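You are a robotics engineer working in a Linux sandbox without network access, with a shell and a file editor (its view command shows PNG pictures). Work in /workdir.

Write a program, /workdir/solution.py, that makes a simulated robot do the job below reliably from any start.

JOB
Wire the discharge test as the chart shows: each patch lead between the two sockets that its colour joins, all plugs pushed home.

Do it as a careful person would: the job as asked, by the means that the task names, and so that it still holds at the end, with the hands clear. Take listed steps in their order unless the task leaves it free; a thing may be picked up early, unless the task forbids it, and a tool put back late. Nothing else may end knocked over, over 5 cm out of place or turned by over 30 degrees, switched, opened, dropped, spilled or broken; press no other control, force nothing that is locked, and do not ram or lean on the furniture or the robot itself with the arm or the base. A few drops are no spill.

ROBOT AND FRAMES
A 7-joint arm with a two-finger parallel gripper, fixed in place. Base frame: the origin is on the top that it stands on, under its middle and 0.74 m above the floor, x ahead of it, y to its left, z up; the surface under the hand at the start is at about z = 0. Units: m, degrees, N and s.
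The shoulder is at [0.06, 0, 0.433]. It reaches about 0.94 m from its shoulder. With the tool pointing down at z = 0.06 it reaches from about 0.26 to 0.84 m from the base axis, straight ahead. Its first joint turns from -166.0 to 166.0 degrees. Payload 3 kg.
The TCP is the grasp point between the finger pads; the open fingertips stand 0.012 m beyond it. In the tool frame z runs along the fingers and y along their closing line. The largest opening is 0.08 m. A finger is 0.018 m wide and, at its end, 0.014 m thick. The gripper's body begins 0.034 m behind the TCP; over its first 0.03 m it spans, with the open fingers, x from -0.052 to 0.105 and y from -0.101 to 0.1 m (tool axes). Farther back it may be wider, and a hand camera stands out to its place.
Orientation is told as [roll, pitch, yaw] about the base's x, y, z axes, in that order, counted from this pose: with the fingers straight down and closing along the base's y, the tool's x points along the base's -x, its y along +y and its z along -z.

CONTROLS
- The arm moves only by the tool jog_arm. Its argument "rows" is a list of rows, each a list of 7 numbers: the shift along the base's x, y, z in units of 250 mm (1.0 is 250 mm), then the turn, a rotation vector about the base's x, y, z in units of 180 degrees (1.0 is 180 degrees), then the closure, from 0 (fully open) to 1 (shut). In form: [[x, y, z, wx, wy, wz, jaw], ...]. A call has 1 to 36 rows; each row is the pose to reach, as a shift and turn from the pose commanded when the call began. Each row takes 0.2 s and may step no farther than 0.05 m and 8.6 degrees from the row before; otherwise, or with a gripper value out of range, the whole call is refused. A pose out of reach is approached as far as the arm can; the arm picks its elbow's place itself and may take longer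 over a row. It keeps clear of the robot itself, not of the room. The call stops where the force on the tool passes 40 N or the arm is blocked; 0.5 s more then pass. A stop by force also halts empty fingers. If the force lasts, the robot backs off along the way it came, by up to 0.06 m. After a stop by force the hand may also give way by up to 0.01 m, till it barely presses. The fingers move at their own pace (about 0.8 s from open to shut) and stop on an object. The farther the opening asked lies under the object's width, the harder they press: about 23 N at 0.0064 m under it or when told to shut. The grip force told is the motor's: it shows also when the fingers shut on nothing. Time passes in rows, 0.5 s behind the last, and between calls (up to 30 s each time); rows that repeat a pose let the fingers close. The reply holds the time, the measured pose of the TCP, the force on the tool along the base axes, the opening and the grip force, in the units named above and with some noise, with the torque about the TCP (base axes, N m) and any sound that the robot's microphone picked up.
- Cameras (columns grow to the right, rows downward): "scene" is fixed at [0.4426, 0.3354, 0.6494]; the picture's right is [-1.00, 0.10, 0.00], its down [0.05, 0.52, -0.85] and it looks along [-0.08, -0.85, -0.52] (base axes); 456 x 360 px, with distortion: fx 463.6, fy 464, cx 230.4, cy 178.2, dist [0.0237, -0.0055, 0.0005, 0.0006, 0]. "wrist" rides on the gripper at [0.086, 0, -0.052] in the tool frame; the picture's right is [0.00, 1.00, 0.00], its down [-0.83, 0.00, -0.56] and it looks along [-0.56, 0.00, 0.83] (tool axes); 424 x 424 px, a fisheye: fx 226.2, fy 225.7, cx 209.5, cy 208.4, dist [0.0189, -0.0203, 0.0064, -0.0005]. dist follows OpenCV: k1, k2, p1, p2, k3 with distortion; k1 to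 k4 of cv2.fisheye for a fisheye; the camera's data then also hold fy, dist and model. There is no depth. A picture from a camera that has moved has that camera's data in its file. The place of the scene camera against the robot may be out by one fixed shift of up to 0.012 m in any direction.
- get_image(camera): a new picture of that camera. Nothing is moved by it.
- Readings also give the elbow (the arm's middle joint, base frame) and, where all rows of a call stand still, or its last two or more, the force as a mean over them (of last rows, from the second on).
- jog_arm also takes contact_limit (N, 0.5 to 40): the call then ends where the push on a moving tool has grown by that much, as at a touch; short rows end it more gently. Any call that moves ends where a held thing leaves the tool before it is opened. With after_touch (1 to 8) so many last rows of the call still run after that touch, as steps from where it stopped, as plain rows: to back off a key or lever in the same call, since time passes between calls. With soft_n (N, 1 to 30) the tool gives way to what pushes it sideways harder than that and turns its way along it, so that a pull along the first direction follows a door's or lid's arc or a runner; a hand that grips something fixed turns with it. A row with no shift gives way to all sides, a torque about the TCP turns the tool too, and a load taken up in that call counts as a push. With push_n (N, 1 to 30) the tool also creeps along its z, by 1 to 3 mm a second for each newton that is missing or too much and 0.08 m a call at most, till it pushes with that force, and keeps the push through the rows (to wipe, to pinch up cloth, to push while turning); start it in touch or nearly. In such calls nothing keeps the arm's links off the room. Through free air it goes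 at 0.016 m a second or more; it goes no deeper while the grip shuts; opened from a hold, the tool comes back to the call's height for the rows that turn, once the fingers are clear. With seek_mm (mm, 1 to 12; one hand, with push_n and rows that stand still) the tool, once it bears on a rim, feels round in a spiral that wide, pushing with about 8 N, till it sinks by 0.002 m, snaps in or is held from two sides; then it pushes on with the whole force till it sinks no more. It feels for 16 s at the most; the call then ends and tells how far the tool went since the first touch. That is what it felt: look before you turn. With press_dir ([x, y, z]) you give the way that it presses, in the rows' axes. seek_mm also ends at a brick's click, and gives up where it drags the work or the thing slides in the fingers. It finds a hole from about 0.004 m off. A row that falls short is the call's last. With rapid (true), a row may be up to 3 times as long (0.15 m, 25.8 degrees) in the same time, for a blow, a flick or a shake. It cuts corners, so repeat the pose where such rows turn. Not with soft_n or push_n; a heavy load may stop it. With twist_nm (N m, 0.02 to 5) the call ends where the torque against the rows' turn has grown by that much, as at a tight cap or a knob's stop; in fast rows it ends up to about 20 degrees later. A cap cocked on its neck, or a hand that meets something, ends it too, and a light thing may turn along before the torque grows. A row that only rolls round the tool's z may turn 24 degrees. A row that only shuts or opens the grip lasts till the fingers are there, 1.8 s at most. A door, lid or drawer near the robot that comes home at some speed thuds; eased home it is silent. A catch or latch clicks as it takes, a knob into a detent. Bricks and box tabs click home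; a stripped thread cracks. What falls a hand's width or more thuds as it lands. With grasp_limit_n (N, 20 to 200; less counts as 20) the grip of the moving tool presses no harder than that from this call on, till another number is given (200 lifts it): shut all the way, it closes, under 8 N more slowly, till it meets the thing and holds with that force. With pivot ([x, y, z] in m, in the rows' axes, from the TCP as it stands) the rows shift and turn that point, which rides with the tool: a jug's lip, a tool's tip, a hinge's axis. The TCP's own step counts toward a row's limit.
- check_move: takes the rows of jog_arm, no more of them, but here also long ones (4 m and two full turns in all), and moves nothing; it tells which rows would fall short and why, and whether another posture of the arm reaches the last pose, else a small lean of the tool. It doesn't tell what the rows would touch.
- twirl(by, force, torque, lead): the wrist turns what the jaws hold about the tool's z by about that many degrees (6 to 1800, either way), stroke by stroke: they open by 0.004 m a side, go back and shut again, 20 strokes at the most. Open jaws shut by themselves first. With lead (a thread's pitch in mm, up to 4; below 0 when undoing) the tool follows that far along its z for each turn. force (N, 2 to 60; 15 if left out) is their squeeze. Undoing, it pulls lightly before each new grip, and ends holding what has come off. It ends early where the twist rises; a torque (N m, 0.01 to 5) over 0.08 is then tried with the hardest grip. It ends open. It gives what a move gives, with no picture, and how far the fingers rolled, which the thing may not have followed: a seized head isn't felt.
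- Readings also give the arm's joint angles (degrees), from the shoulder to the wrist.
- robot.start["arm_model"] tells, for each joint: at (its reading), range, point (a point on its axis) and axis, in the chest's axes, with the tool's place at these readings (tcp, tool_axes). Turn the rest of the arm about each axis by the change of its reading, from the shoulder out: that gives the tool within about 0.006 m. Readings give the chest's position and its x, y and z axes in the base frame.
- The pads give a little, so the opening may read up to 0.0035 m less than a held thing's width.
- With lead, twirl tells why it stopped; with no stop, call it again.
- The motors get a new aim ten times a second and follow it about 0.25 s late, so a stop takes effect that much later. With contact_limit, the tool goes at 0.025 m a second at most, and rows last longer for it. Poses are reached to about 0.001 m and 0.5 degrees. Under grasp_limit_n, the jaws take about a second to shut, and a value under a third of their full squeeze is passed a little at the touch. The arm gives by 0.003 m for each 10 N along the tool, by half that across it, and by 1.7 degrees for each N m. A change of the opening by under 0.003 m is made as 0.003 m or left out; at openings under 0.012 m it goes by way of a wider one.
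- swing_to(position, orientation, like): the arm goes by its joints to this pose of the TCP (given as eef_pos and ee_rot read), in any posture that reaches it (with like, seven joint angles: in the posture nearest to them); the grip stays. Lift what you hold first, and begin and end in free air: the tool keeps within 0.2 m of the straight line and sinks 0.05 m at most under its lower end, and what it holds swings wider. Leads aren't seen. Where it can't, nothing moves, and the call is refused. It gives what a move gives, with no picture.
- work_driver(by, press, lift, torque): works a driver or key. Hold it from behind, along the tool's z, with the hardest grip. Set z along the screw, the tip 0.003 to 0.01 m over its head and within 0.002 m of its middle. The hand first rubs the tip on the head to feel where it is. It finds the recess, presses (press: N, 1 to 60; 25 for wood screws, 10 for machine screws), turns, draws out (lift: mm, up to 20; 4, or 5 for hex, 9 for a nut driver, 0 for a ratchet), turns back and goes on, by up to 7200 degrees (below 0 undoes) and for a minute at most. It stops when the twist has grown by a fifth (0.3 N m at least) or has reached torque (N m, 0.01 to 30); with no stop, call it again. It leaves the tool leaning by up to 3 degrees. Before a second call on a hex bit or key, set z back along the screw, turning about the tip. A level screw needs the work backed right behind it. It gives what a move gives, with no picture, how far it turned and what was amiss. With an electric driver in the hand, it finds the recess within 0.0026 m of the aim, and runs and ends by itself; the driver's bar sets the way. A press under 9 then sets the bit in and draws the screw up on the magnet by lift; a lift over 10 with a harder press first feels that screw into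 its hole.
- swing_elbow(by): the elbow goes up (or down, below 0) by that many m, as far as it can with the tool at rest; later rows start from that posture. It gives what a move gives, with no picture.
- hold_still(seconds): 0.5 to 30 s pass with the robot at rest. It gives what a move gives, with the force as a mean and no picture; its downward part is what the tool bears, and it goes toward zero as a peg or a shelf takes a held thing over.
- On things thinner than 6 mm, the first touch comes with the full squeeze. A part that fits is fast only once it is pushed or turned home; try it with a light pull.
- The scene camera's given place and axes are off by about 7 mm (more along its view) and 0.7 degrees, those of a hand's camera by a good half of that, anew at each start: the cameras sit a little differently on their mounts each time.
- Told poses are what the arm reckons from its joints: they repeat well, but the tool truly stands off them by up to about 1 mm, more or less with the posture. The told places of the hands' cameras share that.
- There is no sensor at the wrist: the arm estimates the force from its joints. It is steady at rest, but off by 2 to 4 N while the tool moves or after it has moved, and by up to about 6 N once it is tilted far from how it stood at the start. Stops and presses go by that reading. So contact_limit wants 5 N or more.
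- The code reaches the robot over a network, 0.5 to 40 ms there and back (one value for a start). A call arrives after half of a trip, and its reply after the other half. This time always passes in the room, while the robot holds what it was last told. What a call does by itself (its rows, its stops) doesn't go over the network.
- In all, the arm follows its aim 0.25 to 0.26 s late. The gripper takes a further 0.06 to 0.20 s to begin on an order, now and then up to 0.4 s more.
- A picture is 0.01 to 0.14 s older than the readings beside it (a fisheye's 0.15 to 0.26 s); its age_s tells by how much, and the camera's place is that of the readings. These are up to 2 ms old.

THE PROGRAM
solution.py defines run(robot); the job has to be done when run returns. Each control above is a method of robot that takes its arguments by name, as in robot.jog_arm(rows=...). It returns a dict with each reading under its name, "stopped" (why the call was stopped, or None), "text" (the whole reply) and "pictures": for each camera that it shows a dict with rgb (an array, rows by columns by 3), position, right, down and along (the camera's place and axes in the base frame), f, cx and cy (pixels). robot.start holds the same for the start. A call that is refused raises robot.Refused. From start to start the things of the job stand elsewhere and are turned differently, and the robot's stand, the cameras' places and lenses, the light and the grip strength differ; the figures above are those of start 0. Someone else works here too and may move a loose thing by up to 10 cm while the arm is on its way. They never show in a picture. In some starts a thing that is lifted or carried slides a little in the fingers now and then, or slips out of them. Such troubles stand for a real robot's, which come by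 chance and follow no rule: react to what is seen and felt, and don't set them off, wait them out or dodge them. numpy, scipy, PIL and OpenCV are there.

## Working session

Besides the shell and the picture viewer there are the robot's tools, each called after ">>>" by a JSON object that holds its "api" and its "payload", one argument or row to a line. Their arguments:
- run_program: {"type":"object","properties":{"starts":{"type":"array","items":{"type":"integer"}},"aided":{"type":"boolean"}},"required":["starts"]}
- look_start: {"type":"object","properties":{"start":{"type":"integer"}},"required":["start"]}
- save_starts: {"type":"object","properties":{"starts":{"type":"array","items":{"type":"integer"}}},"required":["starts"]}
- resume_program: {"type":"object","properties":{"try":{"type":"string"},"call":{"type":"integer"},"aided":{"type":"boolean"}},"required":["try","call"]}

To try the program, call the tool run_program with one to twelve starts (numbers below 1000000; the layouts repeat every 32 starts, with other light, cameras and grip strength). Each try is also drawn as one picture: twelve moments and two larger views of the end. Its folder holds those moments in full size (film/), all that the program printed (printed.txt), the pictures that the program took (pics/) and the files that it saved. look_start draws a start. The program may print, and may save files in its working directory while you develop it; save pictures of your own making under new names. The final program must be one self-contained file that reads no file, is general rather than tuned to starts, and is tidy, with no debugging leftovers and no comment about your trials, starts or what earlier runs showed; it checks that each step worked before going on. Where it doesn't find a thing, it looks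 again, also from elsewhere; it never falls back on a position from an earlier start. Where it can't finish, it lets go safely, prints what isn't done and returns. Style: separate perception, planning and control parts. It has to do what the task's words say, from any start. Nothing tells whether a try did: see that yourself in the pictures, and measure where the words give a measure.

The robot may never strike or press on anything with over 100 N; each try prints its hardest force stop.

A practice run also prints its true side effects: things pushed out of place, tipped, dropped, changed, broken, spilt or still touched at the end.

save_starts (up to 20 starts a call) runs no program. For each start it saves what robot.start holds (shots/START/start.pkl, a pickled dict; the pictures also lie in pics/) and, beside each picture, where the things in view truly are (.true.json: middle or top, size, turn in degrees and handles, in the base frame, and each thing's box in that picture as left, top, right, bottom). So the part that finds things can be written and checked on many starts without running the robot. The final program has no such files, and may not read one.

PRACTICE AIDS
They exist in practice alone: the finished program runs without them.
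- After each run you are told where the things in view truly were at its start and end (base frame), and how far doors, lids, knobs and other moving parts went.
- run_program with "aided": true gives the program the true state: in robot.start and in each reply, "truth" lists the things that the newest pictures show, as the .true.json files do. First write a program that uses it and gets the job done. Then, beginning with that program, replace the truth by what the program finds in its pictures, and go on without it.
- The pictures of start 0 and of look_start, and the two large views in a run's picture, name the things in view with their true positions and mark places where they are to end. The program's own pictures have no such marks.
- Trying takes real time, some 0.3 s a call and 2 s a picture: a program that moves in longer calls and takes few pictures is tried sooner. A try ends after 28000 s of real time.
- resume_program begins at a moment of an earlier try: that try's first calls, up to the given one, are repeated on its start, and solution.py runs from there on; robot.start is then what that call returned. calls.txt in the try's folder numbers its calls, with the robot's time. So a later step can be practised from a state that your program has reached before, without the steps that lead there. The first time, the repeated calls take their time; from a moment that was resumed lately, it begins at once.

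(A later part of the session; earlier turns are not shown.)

```bash
cd /workdir && cat src/parts/4a_arm.py; cat src/dev.py; cat build.sh
```

```text
# ======================================================================================
# Control
# ======================================================================================


class Arm:
    """Moves the tool through poses of the bench frame and keeps track of what was commanded."""

    ROWS_PER_CALL = 20

    def __init__(self, robot):
        self.robot = robot
        self.frame = Frame()
        self.reply = robot.start
        self.opening = FULL_OPENING
        self.aim = self.told_place()
        self.cut_short = False

    def told_place(self):
        """The measured position and axes of the tool in the base frame."""
        turn = Rotation.from_euler("xyz", self.reply["ee_rot"], degrees=True)
        return np.array(self.reply["eef_pos"]), turn.as_matrix() @ FINGERS_DOWN

    def in_bench(self, position, axes):
        return Pose.of(self.frame.from_base(position), self.frame.axes.T @ axes)

    @property
    def pose(self):
        """The commanded pose."""
        return self.in_bench(*self.aim)

    @property
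    def measured(self):
        return self.in_bench(*self.told_place())

    @property
    def force(self):
        return np.array(self.reply["force"]) @ self.frame.axes

    @property
    def width(self):
        return self.reply["grip_width"]

    def path(self, targets, step):
        """Poses in short steps through the targets, turning the way that the last joint allows."""
        def numbers(pose, last_joint):
            yaw = wrapped(pose.yaw, azimuth(pose.position, self.frame) - last_joint)
            return np.array([*pose.position, yaw, pose.roll, pose.pitch])

        start, poses = numbers(self.pose, self.reply["joint angles"][6]), []
        for target in targets:
            change = numbers(target, LAST_JOINT_MIDDLE) - start
            count = 1 + int(max(np.linalg.norm(change[:3]) / step, np.linalg.norm(change[3:]) / 7.5))
            between = start + np.outer(np.arange(1, count + 1) / count, change)
            poses += [off_the_shoulder(Pose(row[:3], *row[3:]), self.frame) for row in between]
            start = between[-1]
        return poses

    def rows(self, poses):
        position, axes = self.aim
        return [[*((self.frame.to_base(pose.position) - position) / 0.25).tolist(),
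                 *(Rotation.from_matrix(self.frame.axes @ pose.axes @ axes.T).as_rotvec() / np.pi).tolist(),
                 float(1.0 - self.opening / FULL_OPENING)] for pose in poses]

    def can_reach(self, poses):
        return "would fall short" not in self.robot.check_move(rows=self.rows(poses))["text"]

    def jog(self, poses, **options):
        self.reply = self.robot.jog_arm(rows=self.rows(poses), **options)
        self.cut_short = bool(self.reply["stopped"]) or "out of reach" in self.reply["text"]
        if self.cut_short or "push_n" in options:
            self.aim = self.told_place()
        else:
            self.aim = self.frame.to_base(poses[-1].position), self.frame.axes @ poses[-1].axes

    def push(self, *targets, step=0.03, rest=1, **options):
        """Goes through the targets; tells whether it did so without a stop and without falling short."""
        poses = self.path(targets, step)
        poses += poses[-1:] * rest
        for first in range(0, len(poses), self.ROWS_PER_CALL):
            self.jog(poses[first:first + self.ROWS_PER_CALL], **options)
            if self.cut_short:
                return False
        return True

    def move(self, *targets, **options):
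        """Goes through free air to the last of the targets, and checks that it got there."""
        for attempt in range(2):
            if self.push(*targets[-attempt:], **options) and np.linalg.norm(self.measured.position - self.pose.position) < 0.0025:
                return
            if self.reply["stopped"]:
                raise Setback("the arm was stopped on its way")
            self.aim = self.told_place()
        raise Setback("the arm didn't reach its aim")

    def settle(self, pose):
        """Goes to a pose, then takes out what the arm lags behind it."""
        self.move(pose, step=0.02)
        for _ in range(2):
            self.push(self.pose.shifted(pose.position - self.measured.position))

    def rise(self, height):
        if self.pose.position[2] < height - 0.001:
            self.push(self.pose.at_height(height), step=0.025, rest=0)

    def unwind(self, pose):
        """If the arm has wound itself up, swings it into its usual posture at this free, upright pose."""
        joints = self.reply["joint angles"]
        if abs(joints[2]) < 70.0 and abs(joints[4]) < 85.0:
            return
        self.push(replace(self.pose, position=pose.position))
        position, yaw = self.frame.to_base(pose.position), wrapped(self.frame.heading + pose.yaw)
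        heading = bearing(position - SHOULDER)
        self.reply = self.robot.swing_to(position=position.tolist(), orientation=[0.0, 0.0, float(yaw)],
                                         like=[float(heading), 10.0, 0.0, 135.0, 0.0, 35.0, float(wrapped(heading - yaw))])
        self.aim = self.told_place()

    def set_opening(self, opening):
        self.opening = opening
        self.jog([self.pose] * 5)

    def shoot(self, camera="wrist"):
        picture = self.robot.get_image(camera=camera)["pictures"][camera]
        return Shot(picture, *self.told_place(), self.width)


# ---------------- development wrapper (not part of the final program) ----------------
import pickle,time,functools
LOG=open('log.txt','w');META=[];G={}
def mm(v): return np.round(np.array(v)*1000).astype(int).tolist()
def say(*a):
    arm=G['job'].arm
    print(f"[{G['n']} t{arm.reply['t']:.0f} p{len(META)}]",*a,file=LOG,flush=True)
def tplugs():
    j=G['job'];b=j.eyes.bench;out=[]
    for x in G.get('truth') or []:
        if 'plug' in x['name']:
            h=wrapped(x['yaw']+90-b.frame.heading);rise=x['tilt']-90
            out.append(Plug(x['name'].split()[0],b.frame.from_base(np.array(x['centre']))-.0105*direction(h),h,rise))
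    return out
def pd(p): return f"{p.colour[:3]}{mm(p.centre)}h{p.heading:.0f}"+(f"r{p.rise:.0f}" if abs(p.rise)>2 else '')
def near_truth(p):
    c=[q for q in tplugs() if q.colour==p.colour]
    c+=[replace(q,centre=q.along(.021),heading=wrapped(q.heading+180),rise=q.rise) for q in c]
    return min(c,key=lambda q:np.linalg.norm(q.centre-p.centre)+1e-5*abs(wrapped(q.heading-p.heading))) if c else None
def desc(st):
    if st is None: return None
    return f"{pd(st.plug)} s{st.plug.score:.2f} grasp {mm(st.grasp.pose.position[:2])} y{st.grasp.pose.yaw:.0f}{'' if st.grasp.pose.roll==st.grasp.pose.pitch==0 else f' LEAN{st.grasp.pose.roll:.0f},{st.grasp.pose.pitch:.0f}'} o{st.grasp.opening*1000:.0f} c{st.grasp.cost:.1f} -> "+(f"socket {st.socket}" if st.socket is not None else f"{mm(st.release.position[:2])} y{st.release.yaw:.0f}")+(' CORD' if st.by_cord else '')+' COMB'*st.combs+f" cost {st.cost:.1f}"
class Spy:
    def __init__(s,r): s.r=r;s.start=r.start;s.Refused=r.Refused;G['n']=0;G['truth']=r.start.get('truth')
    def jog_arm(s,**k):
        r=s.r.jog_arm(**k);G['n']+=1
        if r.get('truth'): G['truth']=r['truth']
        extra=[l for l in r['text'].split('\n') if l.startswith(('stopped','heard')) or 'commanded pose' in l or 'out of reach' in l]
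        extra=[l[:70] if l.startswith('stopped') else l[-110:] for l in extra]
        if 'job' in G and len(k['rows'])==2: G['F']=(G.get('F') or [])[-6:]+[(round(G['job'].arm.frame.from_base(np.array(r['eef_pos']))[0]*1000),round(G['job'].hand.free_force-(np.array(r['force'])@G['job'].arm.frame.axes)[0]))]
        J=r['joint angles'];G['J']=np.maximum(G.get('J',np.zeros(3)),[abs(J[2]),abs(J[4]),90-J[5]])
        if extra and 'job' in G: say('   !',extra,mm(G['job'].arm.frame.from_base(np.array(r['eef_pos']))),np.round(np.array(r['force'])@G['job'].arm.frame.axes),r['grip_width'])
        return r
    def swing_to(s,**k):
        say('   SWING',np.round(G['job'].arm.reply['joint angles']));return s.r.swing_to(**k)
    def check_move(s,**k):
        G['n']+=1;return s.r.check_move(**k)
    def get_image(s,**k):
        r=s.r.get_image(**k);G['n']+=1
        if r.get('truth'): G['truth']=r['truth']
        return r
def wrap(owner,name,after):
    f=getattr(owner,name) if owner else globals()[name]
    def g(*a,**k):
        r=f(*a,**k);after(r,*a,**k);return r
    if owner: setattr(owner,name,g)
    else: globals()[name]=g
def _shoot(r,arm,camera='wrist'):
    META.append((G['n'],{k:v for k,v in r.picture.items() if k!='rgb'},r.tcp,r.tool_axes,r.opening,G.get('truth')))
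wrap(Arm,'shoot',_shoot)
def _survey(r,eyes,wiring,seated,closely):
    loose,table=r;bad=[]
    for p in loose:
        q=near_truth(p)
        if q is not None and (np.linalg.norm(q.centre-p.centre)>.005 or abs(wrapped(q.heading-p.heading))>6 or p.score<.7): bad.append(pd(p)+f's{p.score:.2f} true '+pd(q))
    say('survey',len(table.views),' '.join(pd(p) for p in loose),*(['  BAD']+bad if bad else []))
    G.setdefault('surveys',[]).append((len(META),len(table.views),sorted(seated),[(p.position,p.yaw) for p in G['job'].experience.failed]))
wrap(Eyes,'survey',_survey)
def _step(r,*a):
    say('STEP',desc(r),'J',np.round(G.pop('J')*[1,1,-1]+[0,0,90]).astype(int).tolist())
    L=open('log.txt').read()
    if L.count('STEP')>CAP[0] or L.count('Setback')>CAP[1]: raise G['job'].arm.robot.Refused('dev cap')
CAP=(36,8)
wrap(Planner,'next_step',_step)
wrap(Eyes,'seat_gaps',lambda r,*a:say('gaps',{k:round(v*1000,1).item() for k,v in sorted(r.items())}))
wrap(Eyes,'read_wiring',lambda r,*a:say('wiring',r))
wrap(Hand,'choose_rolls',lambda r,h:say('rolls',[int(x) for x in h.rolls]))
def _held(r,view,guess):
    q=near_truth(r);t=G['job'].arm.measured.position
    say('  held',np.round((r.centre-t)*1000,1),f'r{r.rise:.1f} h{r.heading:.1f} s{r.score:.2f} guess',np.round((guess.centre-t)*1000,1),*(['true',np.round((q.centre-t)*1000,1),q.rise,round(q.heading)] if q else []))
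wrap(None,'held_plug',_held)
def _in(tag):
    def f(r,h,pose): say('  '+tag,r,np.round((h.arm.measured.position-pose.position)*1000,1),np.round(h.arm.force),f'roll{pose.roll:.0f} pitch{pose.pitch:.0f}')
    return f
wrap(Hand,'slides_in',_in('slide'));wrap(Hand,'feels_way_in',_in('feel'))
wrap(Hand,'feel_table',lambda r,h,p:say('  table',np.round(h.arm.measured.position*1000,1),np.round(h.arm.force)))
wrap(Hand,'press',lambda r,h,*a:say('  press',r,np.round(h.arm.measured.position*1000,1),np.round(h.arm.force),h.arm.width,round(h.arm.reply['grip_force']),G.pop('F',None)))
def _print(*a,**k):
    if 'job' in G: say('PRINT',*a)
    G['last']=a
_p=print
_run=run
def run(robot):
    global print
    init=Job.__init__
    def i2(s,r): init(s,r);G['job']=s
    Job.__init__=i2
    def pr(*a,**k):
        if 'file' in k: return _p(*a,**k)
        _print(*a)
    print=pr;t0=time.process_time()
    try: _run(Spy(robot))
    finally:
        j=G['job'];b=j.eyes.bench
        if b: say('truth',' '.join(pd(p) for p in tplugs()))
        pickle.dump((b and (b.frame.origin,b.frame.heading,b.sockets,b.mount),META,G.get('surveys')),open('meta.pkl','wb'))
        L=open('log.txt').read()
        _p(*G.get('last',[]),'steps',L.count('STEP'),'setbacks',L.count('Setback'),'t',round(j.arm.reply['t']),'cpu',round(time.process_time()-t0))
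#!/bin/bash
cd /workdir
if [ "$1" = final ]; then cat src/parts/*.py > solution.py; else cat src/parts/*.py src/dev.py > solution.py; fi
python3 -m py_compile solution.py && wc -l solution.py
```

```bash
cd /workdir && cat src/parts/1_geometry.py src/parts/2a_view.py src/parts/2b_sockets.py
```

```text
"""Wires the discharge test as its chart shows.

The program finds the row of boxes, measures their sockets, reads the chart, and then
repeats one cycle till all plugs are home: look over the table, plan one step, do it.

Places are told in the bench frame: its origin lies on the table under the middle of the
boxes' fronts, x points into the sockets, y along the row and z up. Units: m, degrees, N.
"""
import itertools
from collections import Counter
from dataclasses import dataclass, field, replace

import cv2
import numpy as np
from scipy.ndimage import map_coordinates
from scipy.optimize import least_squares, minimize
from scipy.sparse.csgraph import dijkstra
from scipy.spatial import cKDTree
from scipy.spatial.transform import Rotation

# ======================================================================================
# Geometry: frames, and the sizes of the things and of the robot
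# ======================================================================================

AHEAD, LEFT, UP = np.eye(3)
FINGERS_DOWN = np.diag([-1.0, 1.0, -1.0])
COLOURS = ("red", "yellow", "blue", "black")

BOX_PITCH = 0.125
BOX_HEIGHT = 0.067
SOCKET_HEIGHT = 0.036
SOCKET_OFFSETS = np.array([(1.5 - k // 2) * BOX_PITCH + (0.5 - k % 2) * 0.06 for k in range(8)])
ROW_OF_BOXES = np.array([[0.0, -0.246, 0.0], [0.1, 0.246, BOX_HEIGHT]])
RAIL = np.array([[-0.003, -0.28, 0.0], [0.1, 0.28, 0.006]])
WORK_AREA = np.array([[-0.38, -0.42], [0.08, 0.42]])

PLUG_LENGTH = 0.032
PLUG_WIDTH = 0.013
PLUG_BEVEL = 0.0017
PIN_LENGTH = 0.02
SLEEVE_LENGTH = 0.009
CORD_WIDTH = 0.0036

FULL_OPENING = 0.08
FINGER_WIDTH = 0.018
FINGER_THICKNESS = 0.014
FINGER_OVERHANG = 0.012
HAND_HEIGHT = 0.034                         # of the gripper's body over the TCP
SHOULDER = np.array([0.06, 0.0, 0.433])
WRIST_HEIGHT, WRIST_OFFSET = 0.207, 0.088   # of the wrist's middle, from the TCP along and across the tool
WRIST_RANGE = (0.23, 0.717)                 # of its distance from the shoulder
ROBOT_PLATE = np.array([[-0.19, -0.135, 0.0], [0.16, 0.215, 0.1]])


def direction(angle):
    """The level unit vector with this heading."""
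    return np.array([np.cos(np.radians(angle)), np.sin(np.radians(angle)), 0.0])


def bearing(vector):
    return np.degrees(np.arctan2(vector[..., 1], vector[..., 0]))


def wrapped(angle, middle=0.0):
    """The same angle, within half a turn of the given middle."""
    return (angle - middle + 180.0) % 360.0 - 180.0 + middle


def turned(vector):
    """The rotation matrix of a rotation vector in degrees."""
    return Rotation.from_rotvec(vector, degrees=True).as_matrix()


def ramp(value, start, end):
    return np.clip((value - start) / (end - start), 0.0, 1.0)


def grid(*axes):
    """All combinations of the values on these axes, one in a row."""
    return np.stack(np.meshgrid(*axes, indexing="ij"), -1).reshape(-1, len(axes))


def distance_to_box(points, box):
    """How far points lie outside a box given by two corners (below 0 inside it)."""
    beyond = np.maximum(box[0] - points, points - box[1])
    return np.linalg.norm(np.maximum(beyond, 0.0), axis=-1) + np.minimum(beyond.max(-1), 0.0)


class Frame:
    """A frame with a level x and y, given by its origin and heading in the base frame."""

    def __init__(self, x=0.0, y=0.0, heading=0.0):
        self.origin = np.array([x, y, 0.0])
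        self.heading = heading
        self.axes = turned(heading * UP)

    def to_base(self, points):
        return self.origin + points @ self.axes.T

    def from_base(self, points):
        return (points - self.origin) @ self.axes


@dataclass(frozen=True)
class Pose:
    """A pose of the tool: turned by yaw from fingers down, then leant about the bench's x and y."""

    position: np.ndarray
    yaw: float = 0.0
    roll: float = 0.0
    pitch: float = 0.0

    @classmethod
    def of(cls, position, axes):
        lean = np.cross(UP, -axes[:, 2])
        sine = np.linalg.norm(lean)
        lean = lean * np.degrees(np.arctan2(sine, -axes[2, 2])) / max(sine, 1e-9)
        return cls(position, bearing(turned(-lean) @ -axes[:, 0]), lean[0], lean[1])

    @property
    def axes(self):
        return turned([self.roll, self.pitch, 0.0]) @ turned(self.yaw * UP) @ FINGERS_DOWN

    def shifted(self, shift):
        return replace(self, position=self.position + shift)

    def at_height(self, z):
        return self.shifted((z - self.position[2]) * UP)


@dataclass(frozen=True)
class Plug:
    """A plug: the middle of its body, the heading of its pin and how far the pin points up.

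    The score tells how well it fits the pictures; the roll is its turn about the pin."""

    colour: str
    centre: np.ndarray
    heading: float = 0.0
    rise: float = 0.0
    score: float = 0.0
    roll: float = 0.0

    @property
    def axes(self):
        return turned(self.heading * UP) @ turned(-self.rise * LEFT) @ turned(self.roll * AHEAD)

    @property
    def tail(self):
        """Where the cord leaves the sleeve."""
        return self.along(-PLUG_LENGTH / 2 - SLEEVE_LENGTH)

    def along(self, distance):
        return self.centre + np.multiply.outer(distance, self.axes[:, 0])


@dataclass
class Bench:
    """What is fixed during the job: the bench frame, the sockets and the hand camera's mount."""

    frame: Frame
    sockets: np.ndarray = field(default_factory=lambda: grid([0.0], SOCKET_OFFSETS, [SOCKET_HEIGHT]))
    mount: np.ndarray = field(default_factory=lambda: np.zeros(6))


@dataclass(frozen=True)
class Shot:
    """A picture, with the tool's place and axes in the base frame and the jaws' opening."""

    picture: dict
    tcp: np.ndarray
    tool_axes: np.ndarray
    opening: float


class Setback(Exception):
    """A step did not work as planned; it may be tried again after a new look."""


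# ======================================================================================
# Perception
# ======================================================================================


class Camera:
    """A camera's place and lens, in a given frame and with a correction of its mount."""

    def __init__(self, picture, frame=Frame(), mount=np.zeros(6)):
        axes = np.array([picture["right"], picture["down"], picture["along"]])
        self.position = frame.from_base(np.asarray(picture["position"]) + mount[:3] @ axes)
        self.axes = turned(mount[3:]).T @ axes @ frame.axes
        self.focal = np.array([picture["f"], picture.get("fy", picture["f"])])
        self.middle = np.array([picture["cx"], picture["cy"]])
        self.fisheye = picture.get("model") == "fisheye"
        self.distortion = np.asarray(picture.get("dist", np.zeros(5)))

    def fisheye_radius(self, angle):
        return angle * np.polyval([*self.distortion[3::-1], 1.0], angle ** 2)

    def project(self, points):
        """The column and row at which each point shows."""
        local = (points - self.position) @ self.axes.T
        across, depth = local[..., :2], local[..., 2:]
        if self.fisheye:
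            radius = np.maximum(np.linalg.norm(across, axis=-1, keepdims=True), 1e-9)
            flat = across / radius * self.fisheye_radius(np.minimum(np.arctan2(radius, depth), 1.3))
        else:
            k1, k2, _, _, k3 = self.distortion
            flat = across / np.maximum(depth, 1e-3)
            flat = flat * np.polyval([k3, k2, k1, 1.0], np.minimum((flat ** 2).sum(-1, keepdims=True), 1.0))
        return flat * self.focal + self.middle

    def sample(self, image, points):
        """The picture's values at these points (0 outside it), for a 2-D array of points."""
        pixels = self.project(points).astype(np.float32)
        return cv2.remap(image, pixels[..., 0], pixels[..., 1], cv2.INTER_LINEAR)


def balanced(rgb, usable=True):
    """The picture divided by the colour of its plain grey parts."""
    image = rgb.astype(np.float32) + 4.0
    level = image.mean(2)
    plain = usable & (np.ptp(image, axis=2) < 0.35 * level)
    plain &= level > np.percentile(level[plain], 35)
    return image / np.median(image[plain], axis=0)


# ---- The row of boxes ----------------------------------------------------------------


def box_colour_maps(rgb):
    """How much each pixel looks like the blue, the white, the yellow and the dark box."""
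    image = balanced(rgb)
    red, green, blue = np.moveaxis(np.log(image), 2, 0)
    level = np.log(image.mean(2))
    grey = ramp(np.abs(red - blue) + np.abs(red - green), 0.45, 0.25)
    return np.stack([ramp(blue - red, 0.35, 0.7),
                     grey * ramp(level, -0.05, 0.3),
                     ramp(green - blue, 0.5, 1.0) * ramp(red - green, 0.9, 0.6),
                     grey * ramp(level, -0.3, -0.6)])


def row_pattern():
    """Points (x, y, z, box, weight) that should (1) or should not (-1) show a box's colour."""
    points = []
    for box, across in itertools.product(range(4), np.linspace(-0.048, 0.048, 7)):
        y = (1.5 - box) * BOX_PITCH + across
        for x in np.linspace(0.008, 0.085, 6):
            on_dial = box == 2 and abs(across) < 0.04 and 0.03 < x < 0.08
            points.append((x, y, BOX_HEIGHT, 1 if on_dial else box, 1))
        if box != 1:
            points += [(0.0, y, z, box, 1) for z in (0.012, 0.025, 0.04, 0.055)]
            points += [(x, y, z, box, -1) for x, z in ((-0.015, 0.0), (-0.03, 0.0), (0.11, BOX_HEIGHT))]
    return np.array(points)


def pattern_scores(camera, maps, pattern, places):
    """How well a pattern fits the colour maps at each place (x, y, heading); 1 is best."""
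    places = np.atleast_2d(places)
    flat = (pattern[:, 0] + 1j * pattern[:, 1]) * np.exp(1j * np.radians(places[:, 2:]))
    points = np.stack(np.broadcast_arrays(places[:, :1] + flat.real, places[:, 1:2] + flat.imag, pattern[:, 2]), -1)
    pixels = camera.project(points)
    layer = np.broadcast_to(pattern[:, 3], flat.shape)
    values = map_coordinates(maps, [layer, pixels[..., 1], pixels[..., 0]], order=1)
    return values @ pattern[:, 4] / np.maximum(pattern[:, 4], 0).sum()


def best_place(camera, maps, pattern, places):
    """The place (x, y, heading) near one of the given ones where a pattern fits best, and its score."""
    rough = pattern_scores(camera, maps, pattern[pattern[:, 4] > 0][::11], places)
    places = places[np.argsort(-rough)[:3000]]
    fits = []
    for place in places[np.argsort(-pattern_scores(camera, maps, pattern, places))[:6]]:
        simplex = place + np.vstack([np.zeros(3), np.diag([0.01, 0.01, 3.0])])
        fits.append(minimize(lambda p: -pattern_scores(camera, maps, pattern, p)[0], place, method="Nelder-Mead",
                             options={"initial_simplex": simplex, "xatol": 0.01, "fatol": 1e-3}))
    best = min(fits, key=lambda fit: fit.fun)
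    return best.x, -best.fun


def find_row(picture):
    """The bench frame, to a centimetre or two, or None if the picture doesn't show the boxes."""
    places = grid(np.arange(-0.2, 0.9, 0.025), np.arange(-0.8, 0.8, 0.025), np.arange(0.0, 360.0, 8.0))
    place, score = best_place(Camera(picture), box_colour_maps(picture["rgb"]), row_pattern(), places)
    return Frame(*place) if score > 0.5 else None


def find_row_near(picture, frame):
    """A better bench frame from a close picture, or None if it shows no boxes near this one."""
    places = grid(np.arange(-0.06, 0.061, 0.01), np.arange(-0.06, 0.061, 0.01), np.arange(-8.0, 9.0, 2.0))
    place, score = best_place(Camera(picture, frame), box_colour_maps(picture["rgb"]), row_pattern(), places)
    return Frame(*frame.to_base(place * [1, 1, 0])[:2], frame.heading + place[2]) if score > 0.45 else None


# ---- The sockets, and the hand camera's mount -----------------------------------------

PATCH_PIXEL = 1.0 / 3000.0


def find_collar(camera, rgb, guess, reach):
    """The pixel that shows the middle of a socket's collar within reach of the guess, or None."""
    rim = int(0.0125 / PATCH_PIXEL)
    half = rim + int(reach / PATCH_PIXEL)
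    steps = np.arange(-half, half + 1) * PATCH_PIXEL
    patch = camera.sample(rgb, guess + steps[:, None, None] * UP + steps[None, :, None] * LEFT).astype(np.float32)
    logs = np.log(patch + 12.0)

    radius = np.hypot(*np.mgrid[-rim:rim + 1, -rim:rim + 1]) * PATCH_PIXEL
    means, spread = [], 0.003
    for inner, outer in ((0.004, 0.0075), (0.0095, 0.012)):
        ring = ((radius > inner) & (radius < outer)).astype(np.float32)
        means.append(cv2.filter2D(logs, -1, ring / ring.sum()))
        spread = spread + (cv2.filter2D(logs ** 2, -1, ring / ring.sum()) - means[-1] ** 2).sum(2)
    contrast = means[0] - means[1]
    scores = ((contrast ** 2).sum(2) / spread)[rim:-rim, rim:-rim]
    if scores.max() < 5.0:
        return None
    row, column = np.array(np.unravel_index(scores.argmax(), scores.shape)) + rim

    collar = cv2.GaussianBlur(patch @ (contrast[row, column] / np.exp(means[1][row, column])), (0, 0), 1.5)
    angles = np.linspace(0.0, 2.0 * np.pi, 48, endpoint=False)
    spokes = np.column_stack([np.ones_like(angles), np.sin(angles), np.cos(angles)])
    radii = np.arange(0.0057, 0.0116, 0.0001) / PATCH_PIXEL
    for _ in range(2):
        values = map_coordinates(collar, [row + spokes[:, 1:2] * radii, column + spokes[:, 2:] * radii], order=1)
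        fall = np.maximum(-np.gradient(values, axis=1), 0.0) ** 3
        edge = fall @ radii / (fall.sum(1) + 1e-12)
        circle = np.linalg.lstsq(spokes, edge, rcond=None)[0]
        row, column = row + circle[1], column + circle[2]
    if np.std(edge - spokes @ circle) * PATCH_PIXEL > 0.0004 or abs(circle[0] * PATCH_PIXEL - 0.0085) > 0.001:
        return None
    return camera.project(guess + PATCH_PIXEL * ((row - half) * UP + (column - half) * LEFT))


def measure_bench(shots, frame):
    """Fits the bench frame, the sockets and the camera's mount to the collars seen in the shots.

    Gives None unless enough collars were seen and they all agree."""
    spread = np.array([0.02, 0.02, 4.0, 0.0005, *[0.0005] * 8, *[0.004] * 3, *[0.6] * 3])

    def bench_of(change):
        change = change * spread
        sockets = np.column_stack([np.zeros(8), SOCKET_OFFSETS + change[4:12], np.full(8, SOCKET_HEIGHT + change[3])])
        return Bench(Frame(*(frame.origin[:2] + change[:2]), frame.heading + change[2]), sockets, change[12:])

    def misfit(change):
        bench = bench_of(change)
        shown = np.array([Camera(shot.picture, bench.frame, bench.mount).project(bench.sockets) for shot in shots])
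        return np.concatenate([(shown[pictures, sockets] - pixels).ravel() / 0.4, change])

    change = np.zeros(len(spread))
    for reach in (0.02, 0.005):
        bench, seen = bench_of(change), []
        for index, shot in enumerate(shots):
            camera = Camera(shot.picture, bench.frame, bench.mount)
            for socket in np.flatnonzero(np.linalg.norm(bench.sockets - camera.position, axis=1) < 0.27):
                pixel = find_collar(camera, shot.picture["rgb"], bench.sockets[socket], reach)
                if pixel is not None:
                    seen.append((index, socket, pixel))
        if len(seen) < 10:
            return None
        pictures, sockets, pixels = map(np.array, zip(*seen))
        for loss in ("soft_l1", "cauchy"):
            change = least_squares(misfit, change, loss=loss, f_scale=2.0).x
    agreeing = np.linalg.norm(misfit(change)[:2 * len(seen)].reshape(-1, 2), axis=1) < 3.0
    if agreeing.sum() < 18 or len(set(sockets[agreeing])) < 6:
        return None
    return bench_of(change)
```

```bash
cd /workdir && cat src/parts/2c_wrist.py src/parts/2d_plugs.py; cat ed.py; cat show.py; cat t_sim.py | head -60
```

```text
# ---- Pictures of the hand camera -------------------------------------------------------


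def disc(width):
    size = 2 * int(width / 2) + 1
    return cv2.getStructuringElement(cv2.MORPH_ELLIPSE, (size, size))


def rays_hit_box(origin, rays, box):
    with np.errstate(divide="ignore", invalid="ignore"):
        first, second = (box[0] - origin) / rays, (box[1] - origin) / rays
    return np.maximum(np.minimum(first, second).max(-1), 0.0) < np.maximum(first, second).min(-1)


class View(Camera):
    """A picture of the hand camera, with what each pixel may show and the leads' colours in it."""

    def __init__(self, shot, bench):
        super().__init__(shot.picture, bench.frame, bench.mount)
        self.rgb = shot.picture["rgb"]
        rays, off_axis = self.pixel_rays()
        self.clear = (off_axis < 1.08) & ~self.shows_hand(rays, shot, bench.frame)
        self.before_table = (off_axis < 1.08) & self.shows_table(rays, bench.frame)
        self.table = self.clear & self.before_table
        self.colours = self.lead_colours()

    def pixels_for(self, size):
        """How many pixels a thing of this size spans on the table below the camera."""
        return size * self.focal[0] / max(self.position[2], 0.12)

    def on_table(self, colour):
        """A colour's map for things on the table; a gleam on a black plug is filled in."""
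        seen = self.colours[colour] * self.table
        if colour != "black":
            return seen
        return np.maximum(seen, cv2.morphologyEx(seen, cv2.MORPH_CLOSE, disc(self.pixels_for(0.011)), borderValue=0))

    def covered(self, colour, margin=0.0):
        """The pixels on or by another coloured lead, which may hide one of this colour."""
        others = np.max([self.colours[other] for other in COLOURS if other not in (colour, "black")], axis=0)
        return cv2.dilate(others, disc(self.pixels_for(margin))) > 0.4

    def pixel_rays(self):
        rows, columns = np.indices(self.rgb.shape[:2])
        flat = (np.dstack([columns, rows]) - self.middle) / self.focal
        radius = np.maximum(np.linalg.norm(flat, axis=2, keepdims=True), 1e-9)
        angles = np.linspace(0.0, 1.4, 200)
        angle = np.interp(radius, self.fisheye_radius(angles), angles)
        return np.dstack([flat / radius * np.sin(angle), np.cos(angle)]) @ self.axes, angle[..., 0]

    def shows_hand(self, rays, shot, frame):
        origin = (frame.to_base(self.position) - shot.tcp) @ shot.tool_axes
        rays = rays @ frame.axes.T @ shot.tool_axes
        inner = shot.opening / 2
        parts = [np.array([[-0.05, -1.0, -0.1], [0.02, 1.0, -0.027]])]
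        for low, high in (([-0.011, inner - 0.001, -0.014], [0.011, inner + 0.017, 0.0135]),
                          ([-0.013, inner + 0.002, -0.034], [0.013, inner + 0.034, -0.002])):
            parts += [np.array([low, high]), np.array([low, high]) * [1, -1, 1]]
        return np.any([rays_hit_box(origin, rays, part) for part in parts], axis=0)

    def shows_table(self, rays, frame):
        spots = self.position[:2] + rays[..., :2] * self.position[2] / np.maximum(-rays[..., 2:], 1e-6)
        hidden = rays_hit_box(frame.to_base(self.position), rays @ frame.axes.T, ROBOT_PLATE + [[0, 0, 0.05], [0, 0, 0]])
        for box in (ROW_OF_BOXES, RAIL):
            hidden |= rays_hit_box(self.position, rays, box + [[-0.002], [0.002]])
        return (distance_to_box(spots, WORK_AREA) < 0.0) & ~hidden

    def lead_colours(self):
        """For each lead's colour, how much each pixel looks like it (0 to 1)."""
        image = balanced(self.rgb, self.table if self.table.mean() > 0.1 else self.clear)
        image = cv2.GaussianBlur(image, (0, 0), 0.5)
        red, green, blue = np.moveaxis(image, 2, 0)
        level = image.mean(2)
        floor = np.maximum(image.max(2), 0.25)
        maps = {"red": ramp((red - 1.35 * np.maximum(green, blue)) / floor, 0.0, 0.5),
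                "yellow": ramp((np.minimum(red, 1.3 * green) - blue) / floor, 0.2, 0.75) * ramp(green / red, 0.5, 0.62),
                "blue": ramp((blue - np.maximum(red, green)) / floor, 0.12, 0.5)}
        coloured = cv2.dilate(np.max(list(maps.values()), axis=0), disc(self.pixels_for(0.005)))
        light = cv2.morphologyEx(cv2.medianBlur(level, 5), cv2.MORPH_CLOSE, np.ones((61, 61), np.uint8))
        maps["black"] = ramp(level / np.minimum(light, 1.1), 0.75, 0.45) * ramp(coloured, 0.6, 0.3)
        return maps


# ---- The chart -------------------------------------------------------------------------

CHART_UP = np.array([np.sin(np.radians(28.5)), 0.0, np.cos(np.radians(28.5))])
CHART_PITCH = 0.0987
CHART_TERMINALS = np.array([(1.5 - k // 2) * CHART_PITCH + (0.5 - k % 2) * 0.0455 for k in range(8)])


def chart_pattern():
    """Points inside (1) and just outside (-1) the chart's drawings of the coloured boxes."""
    points = []
    for box in (0, 2, 3):
        for across, up in grid(np.linspace(-0.048, 0.048, 13), np.linspace(0.162, 0.259, 13)):
            inside = abs(across) < 0.043 and 0.167 < up < 0.254
            points.append((*(up * CHART_UP + ((1.5 - box) * CHART_PITCH + across) * LEFT), box, 1 if inside else -1))
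    return np.array(points)


def read_chart(view):
    """For each colour the two sockets that the chart joins with it, or None if it can't be read."""
    places = grid(np.arange(0.05, 0.35, 0.015), np.arange(-0.3, 0.3, 0.015), np.arange(-30.0, 31.0, 5.0))
    place, score = best_place(view, box_colour_maps(view.rgb) * view.clear, chart_pattern(), places)
    across, up = np.linspace(-0.01, 0.01, 21), np.linspace(0.15, 0.16, 6)
    wiring = {colour: [] for colour in COLOURS}
    for socket, terminal in enumerate(CHART_TERMINALS):
        points = Frame(*place).to_base((terminal + across)[:, None, None] * LEFT + up[:, None] * CHART_UP)
        match = {colour: view.sample(view.colours[colour] * view.clear, points).mean(1).max() for colour in COLOURS}
        colour = max(match, key=match.get)
        if match[colour] > 0.4:
            wiring[colour].append(socket)
    return wiring if score > 0.35 and all(len(pair) == 2 for pair in wiring.values()) else None


# ---- Plugs and cords -------------------------------------------------------------------


def plug_parts():
    """The corners of a plug's convex parts in its own axes: body, sleeve and the cord's start."""
    def tube(*rings):
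        return np.array([(x, *(width / 2 * direction(angle)[:2])) for x, width in rings for angle in range(0, 360, 30)])

    back, corner = -PLUG_LENGTH / 2, np.array([PLUG_LENGTH, PLUG_WIDTH, PLUG_WIDTH]) / 2
    faces = corner - PLUG_BEVEL * (1.0 - np.eye(3))
    return [np.vstack([grid(*np.column_stack([-face, face])) for face in faces]),
            tube((back, 0.0095), (back - SLEEVE_LENGTH, 0.0055)),
            tube((back - SLEEVE_LENGTH, CORD_WIDTH), (back - SLEEVE_LENGTH - 0.022, CORD_WIDTH))]


PLUG_PARTS = plug_parts()
RISE_OFFSET = -2.0  # the rise that the outline of a level plug between the fingers suggests


def outline_distance(view, plug, pixels):
    """How many pixels each of these lies outside the plug's outline (below 0 inside it)."""
    distances, axes = [], plug.axes
    for part in PLUG_PARTS:
        corners = view.project(plug.centre + part @ axes.T)
        hull = corners[cv2.convexHull(corners.astype(np.float32), returnPoints=False).ravel()]
        normals = (np.roll(hull, -1, axis=0) - hull) @ np.array([[0.0, -1.0], [1.0, 0.0]])
        normals /= np.linalg.norm(normals, axis=1, keepdims=True) + 1e-9
        distances.append((pixels @ normals.T - (hull * normals).sum(1)).max(1))
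    return np.min(distances, axis=0)


def pixels_round(view, plug, margin):
    """The pixels on a plug and within a margin (m) round it."""
    reach = max(3.0, margin * view.focal[0] / np.linalg.norm(plug.centre - view.position))
    corners = view.project(plug.centre + np.vstack(PLUG_PARTS[:2]) @ plug.axes.T)
    size = np.array(view.rgb.shape[1::-1])
    low, high = np.clip([corners.min(0) - reach, corners.max(0) + reach], 0, size).astype(int)
    pixels = grid(np.arange(low[0], high[0]), np.arange(low[1], high[1]))
    return pixels[outline_distance(view, plug, pixels) < reach]


def fit_plug(plug, evidence, spread):
    """Fits a plug's outline to pictures, and scores the fit (1 is best, 0 if too little shows).

    evidence holds (view, how much each pixel has the plug's colour, which pixels count).
    spread tells how far the plug may be from the guess: along its pin, across it, in height,
    in heading and in rise; a 0 keeps that figure."""
    spread = np.array([*spread, 0.7])
    free, guess = spread > 0, plug

    def changed(values):
        change = np.zeros(6)
        change[free] = values * spread[free]
        centre = guess.centre + turned(guess.heading * UP) @ change[:3]
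        swell = np.tanh(change[5])
        return replace(guess, centre=centre, heading=guess.heading + change[3], rise=guess.rise + change[4]), swell

    def misfit(values):
        candidate, swell = changed(values)
        errors = [(0.5 - 0.5 * np.tanh(outline_distance(view, candidate, pixels) - swell) - seen) * weight
                  for view, pixels, seen, weight in patches]
        return np.concatenate([*errors, values])

    values = np.zeros(free.sum())
    for margin in (0.006, 0.004):
        patches = []
        for view, colour, counts in evidence:
            pixels = pixels_round(view, plug, margin)
            counted = pixels[counts[pixels[:, 1], pixels[:, 0]]]
            if len(counted) > max(60, 0.4 * len(pixels)):
                patches.append((view, counted, colour[counted[:, 1], counted[:, 0]], 8.0 / len(pixels) ** 0.25))
        if not patches:
            return replace(plug, score=0.0)
        values = least_squares(misfit, values, max_nfev=15, xtol=1e-3, ftol=1e-3).x
        plug, swell = changed(values)

    scores = []
    for view, pixels, seen, _ in patches:
        distance = outline_distance(view, plug, pixels) - swell
        inside, outside = seen[distance < -1.0], seen[distance > 1.0]
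        scores.append(inside.mean() - outside.mean() if min(len(inside), len(outside)) > 10 else 0.0)
    return replace(plug, score=float(np.mean(sorted(scores)[-2:])))


def seated_plug(colour, socket):
    """A plug as it sits in the socket at this place."""
    return Plug(colour, socket - PLUG_LENGTH / 2 * AHEAD)


def seat_gap(views, colour, socket):
    """How far the plug in a socket is from home, or None if the views show no plug there."""
    home = seated_plug(colour, socket)
    views = sorted(views, key=lambda view: abs(view.position[1] - socket[1]))[:2]
    evidence = [(view, view.colours[colour] ** 3, view.table & ~view.covered(colour, 0.008)) for view in views]
    fits = [fit_plug(replace(home, centre=home.along(-gap)), evidence, (0.005, 0.0007, 0.0, 1.5, 0.0)) for gap in (0.001, 0.01)]
    best = max(fits, key=lambda fit: fit.score)
    gap = home.centre[0] - best.centre[0]
    return gap if best.score > 0.55 and abs(best.centre[1] - socket[1]) < 0.003 and -0.004 < gap < PIN_LENGTH else None


def held_plug(view, guess):
    """How a plug lies between the fingers, given a guess."""
    counts = view.table if guess.colour == "black" else view.before_table
    evidence = [(view, view.colours[guess.colour], counts)]
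    fits = [fit_plug(replace(guess, centre=guess.centre + shift * UP, rise=rise), evidence, (0.001, 0.001, 0.002, 1.5, 8.0))
            for shift, rise in grid([-0.002, 0.002], [10.0, 0.0, -12.0, -24.0])]
    plug = max(fits, key=lambda fit: fit.score)
    return replace(plug, rise=plug.rise - RISE_OFFSET)


class Cord:
    """The points of a cord, each with its heading and with the way along the cord from a plug."""

    def __init__(self, points, start):
        tree = cKDTree(points)
        points = np.array([points[near].mean(0) for near in tree.query_ball_point(points, 0.005)]).reshape(-1, 2)
        self.points = np.vstack([start[:2], np.unique(np.round(points / 0.003), axis=0) * 0.003])
        offsets = (self.points[:, None] - self.points) @ [1, 1j]
        gaps = np.abs(offsets)
        _, self.previous = dijkstra(gaps + 6.0 * np.maximum(gaps - 0.012, 0.0), indices=0, return_predecessors=True)
        self.lengths = np.array([np.linalg.norm(np.diff(self.way(index), axis=0), axis=1).sum() for index in range(len(gaps))])
        near = gaps < 0.014
        spread = (near * offsets ** 2).sum(1)
        self.headings = np.degrees(np.angle(spread)) / 2
        straight = np.abs(spread) > 0.8 * (near * gaps ** 2).sum(1)
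        self.is_plain = straight & (near.sum(1) >= 7) & (np.abs((near * offsets).sum(1)) < 0.003 * near.sum(1))

    def way(self, index):
        indices = [index]
        while indices[-1] > 0:
            indices.append(self.previous[indices[-1]])
        return self.points[indices]

    def course(self, index):
        """Evenly spaced points from this one back to the plug."""
        way = self.way(index)
        gone = np.append(0.0, np.cumsum(np.linalg.norm(np.diff(way, axis=0), axis=1)))
        marks = np.linspace(0.0, gone[-1], 2 + int(gone[-1] / 0.045))
        return np.column_stack([np.interp(marks, gone, coordinate) for coordinate in way.T])


class TableMap:
    """The table from above, pieced together from views: where each lead's colour shows."""

    CELL = 0.0015

    def __init__(self, views, seated=()):
        self.views = views
        self.x, self.y = (np.arange(low, high, self.CELL) for low, high in WORK_AREA.T)
        points = grid(self.x, self.y, [0.004]).reshape(len(self.x), len(self.y), 3)
        self.points = points[..., :2]
        usable = [view.table & ~self.pixels_of(view, seated) for view in views]
        steepness = np.array([(view.sample(mask.astype(np.float32), points) > 0.99) * view.position[2]
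                              / np.linalg.norm(points - view.position, axis=2) for view, mask in zip(views, usable)])
        self.seen = steepness.max(0) > 0.4
        self.evidence, self.colours = {}, {}
        for colour in COLOURS:
            images = [view.on_table(colour) for view in views]
            layers = np.array([view.sample(image, points) for view, image in zip(views, images)])
            self.colours[colour] = np.take_along_axis(layers, steepness.argmax(0)[None], 0)[0] * self.seen
            self.evidence[colour] = [(view, image, mask & ~view.covered(colour)) for view, image, mask in zip(views, images, usable)]

    @staticmethod
    def pixels_of(view, plugs):
        mask = np.zeros(view.table.shape, bool)
        for plug in plugs:
            pixels = pixels_round(view, plug, 0.003)
            mask[pixels[:, 1], pixels[:, 0]] = True
        return mask

    def value(self, layer, points):
        cells = (points[..., :2] - WORK_AREA[0]) / self.CELL
        return map_coordinates(layer, [cells[..., 0], cells[..., 1]], order=1)

    def cord_points(self, colours):
        return self.points[np.any([self.colours[colour] > 0.5 for colour in colours], axis=0)]

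    def joins(self, plugs):
        """Whether a cord shows all the way between these plugs, so that no other one lies on it."""
        pieces = cv2.connectedComponents((self.colours[plugs[0].colour] > 0.35).astype(np.uint8))[1]
        cells = [np.round((plug.centre[:2] - WORK_AREA[0]) / self.CELL).astype(int) for plug in plugs]
        return len({pieces[tuple(np.clip(cell, 0, np.array(pieces.shape) - 1))] for cell in cells}) == 1

    def trace_cord(self, colour, start):
        return Cord(self.cord_points([colour]), start)

    def plug_guesses(self, colour):
        """Places and headings, best first, at which the map shows something like a plug."""
        layer = self.colours[colour]
        kernel = disc(0.011 / self.CELL).astype(np.float32)
        spots = self.points[::2, ::2][cv2.filter2D(layer, -1, kernel / kernel.sum())[::2, ::2] > 0.6]
        headings = np.arange(-180.0, 180.0, 12.0)

        def values(along, across):
            offsets = (grid(along, across) @ [1, 1j]) * np.exp(1j * np.radians(headings))[:, None]
            return self.value(layer, spots[:, None, None] + np.dstack([offsets.real, offsets.imag]))

        scores = (values(np.linspace(-0.014, 0.014, 6), [-0.004, 0.0, 0.004]).mean(2)
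                  - values(np.linspace(-0.02, 0.024, 7), [-0.012, 0.012]).mean(2)
                  - 0.3 * values([0.022, 0.026], [-0.004, 0.0, 0.004]).mean(2)
                  + 0.2 * values([-0.022, -0.027], [-0.002, 0.0, 0.002]).max(2)
                  + 0.2 * values([-0.045], np.linspace(-0.015, 0.015, 13)).max(2)
                  - 0.2 * values([0.045], np.linspace(-0.012, 0.012, 11)).max(2))
        guesses = []
        while len(guesses) < 4 and scores.size and scores.max() > 0.7:
            spot, heading = np.unravel_index(scores.argmax(), scores.shape)
            guesses.append(Plug(colour, np.append(spots[spot], PLUG_WIDTH / 2), headings[heading]))
            scores[np.linalg.norm(spots - spots[spot], axis=1) < 0.012] = 0.0
        return guesses

    def loose_plugs(self, colour):
        """The plugs of this colour that lie on the table, the surest first."""
        fits = [fit_plug(guess, self.evidence[colour], (0.006, 0.006, 0.002, 15.0, 2.5))
                for guess in self.plug_guesses(colour)]
        plugs = []
        for fit in sorted(fits, key=lambda plug: -plug.score):
            if fit.score > 0.6 and all(np.linalg.norm(fit.centre - plug.centre) > 0.0125 for plug in plugs):
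                plugs.append(fit)
        return plugs

    def cord_end(self, colour, start):
        """A guess at a plug that doesn't show: the end of its cord that is farthest from start."""
        points = self.cord_points([colour])
        if len(points) < 40:
            return None
        cord = Cord(points, points[0] if start is None else start)
        return Plug(colour, np.append(cord.points[cord.lengths.argmax()], PLUG_WIDTH / 2))
P='/workdir/src/parts/'
def sub(f,a,b,n=1):
    import glob
    f=f if '/' in f else glob.glob(P+f+'*')[0]
    s=open(f).read();assert a in s,(f,a);open(f,'w').write(s.replace(a,b,n))
def between(f,a,b,new):
    "replaces from the start of a up to (not including) b"
    import glob
    f=f if '/' in f else glob.glob(P+f+'*')[0]
    s=open(f).read();i=s.index(a);j=s.index(b,i+1) if b else len(s);open(f,'w').write(s[:i]+new+s[j:])
import sys,re
# condensed log: only the eventful lines
f=open(f'runs/{sys.argv[1]}/log.txt').read().split('\n')
lo=int(sys.argv[2]) if len(sys.argv)>2 else 0; hi=int(sys.argv[3]) if len(sys.argv)>3 else 10**9
full=len(sys.argv)>4
for l in f:
    m=re.match(r'\[(\d+) ',l)
    if not m or not lo<=int(m[1])<=hi: continue
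    if 'wiring' in l or "'heard: snap'" in l or 'slide True' in l: continue
    if 'the force on the tool changed' in l and not full: continue
    if '  held' in l and ' r0.0' in l and not full: continue
    if 'survey' in l and not full:
        if 'BAD' not in l: continue
        l=l[:l.index('survey')+9]+l[l.index('BAD'):]
    l=re.sub(r' t\d+ ',' ',l);l=l.replace(', ',',');l=re.sub(r' J \[.*','',l);l=re.sub(r' s0\.9\d| s1\.00| o25| c0\.0','',l)
    l=re.sub(r' grasp \[[^\]]*\]','',l) if 'CORD' not in l else l
    print(l[:330 if full else 200])
exec(open('lib.py').read())
class T:
    colours={c:0 for c in COLOURS}
    def __init__(s,P): s.P=P
    def cord_points(s,cs):
        out=[np.zeros((0,2))]
        for c in cs:
            q=[p for p in s.P if p.colour==c]
            if len(q)==2 and c!='black':
                a,b=[p.along(-.02)[:2] for p in q];t=np.linspace(0,1,60)[:,None];d=[direction(p.heading)[:2]*-.18 for p in q]
                out.append((1-t)**3*a+3*t*(1-t)**2*(a+d[0])+3*t*t*(1-t)*(b+d[1])+t**3*b)
        return np.vstack(out)
    def joins(s,p): return p[0].colour not in os.environ.get('PIN','')
    def value(s,l,p): return np.zeros(len(p))
Planner.tug=lambda s,p:Step(p,Grasp(Pose(p.centre),0,0),0,release=Pose(np.array([-.22,-.1,.016])),by_cord=True)
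for s in map(int,sys.argv[1:]) if sys.argv[1:] else range(16):
    b=any_bench(s);P=[replace(p,score=1) for p in true_plugs(start_truth(s),b)];seated=set();out=[];last=None
    for k in range(30):
        st=Planner(b,W,seated,P,T(P),Experience(going_aside=last)).next_step()
        if st is None: out.append('NONE');break
        last=st.plug.colour if st.aside else None;P=[p for p in P if p is not st.plug];c=st.plug.colour[0].upper() if st.plug.colour!='black' else 'K'
        if st.socket is not None: seated.add(st.socket);out.append(f'{c}#{st.socket}')
        else: P.append(replace(st.plug,centre=st.release.position-GRIP_RISE*UP,heading=0));out.append(f"{c}{'~'*st.by_cord}({st.release.position[0]*100:.0f},{st.release.position[1]*100:.0f})")
        if len(seated)==8:break
    print(s,len(out),' '.join(out))
```

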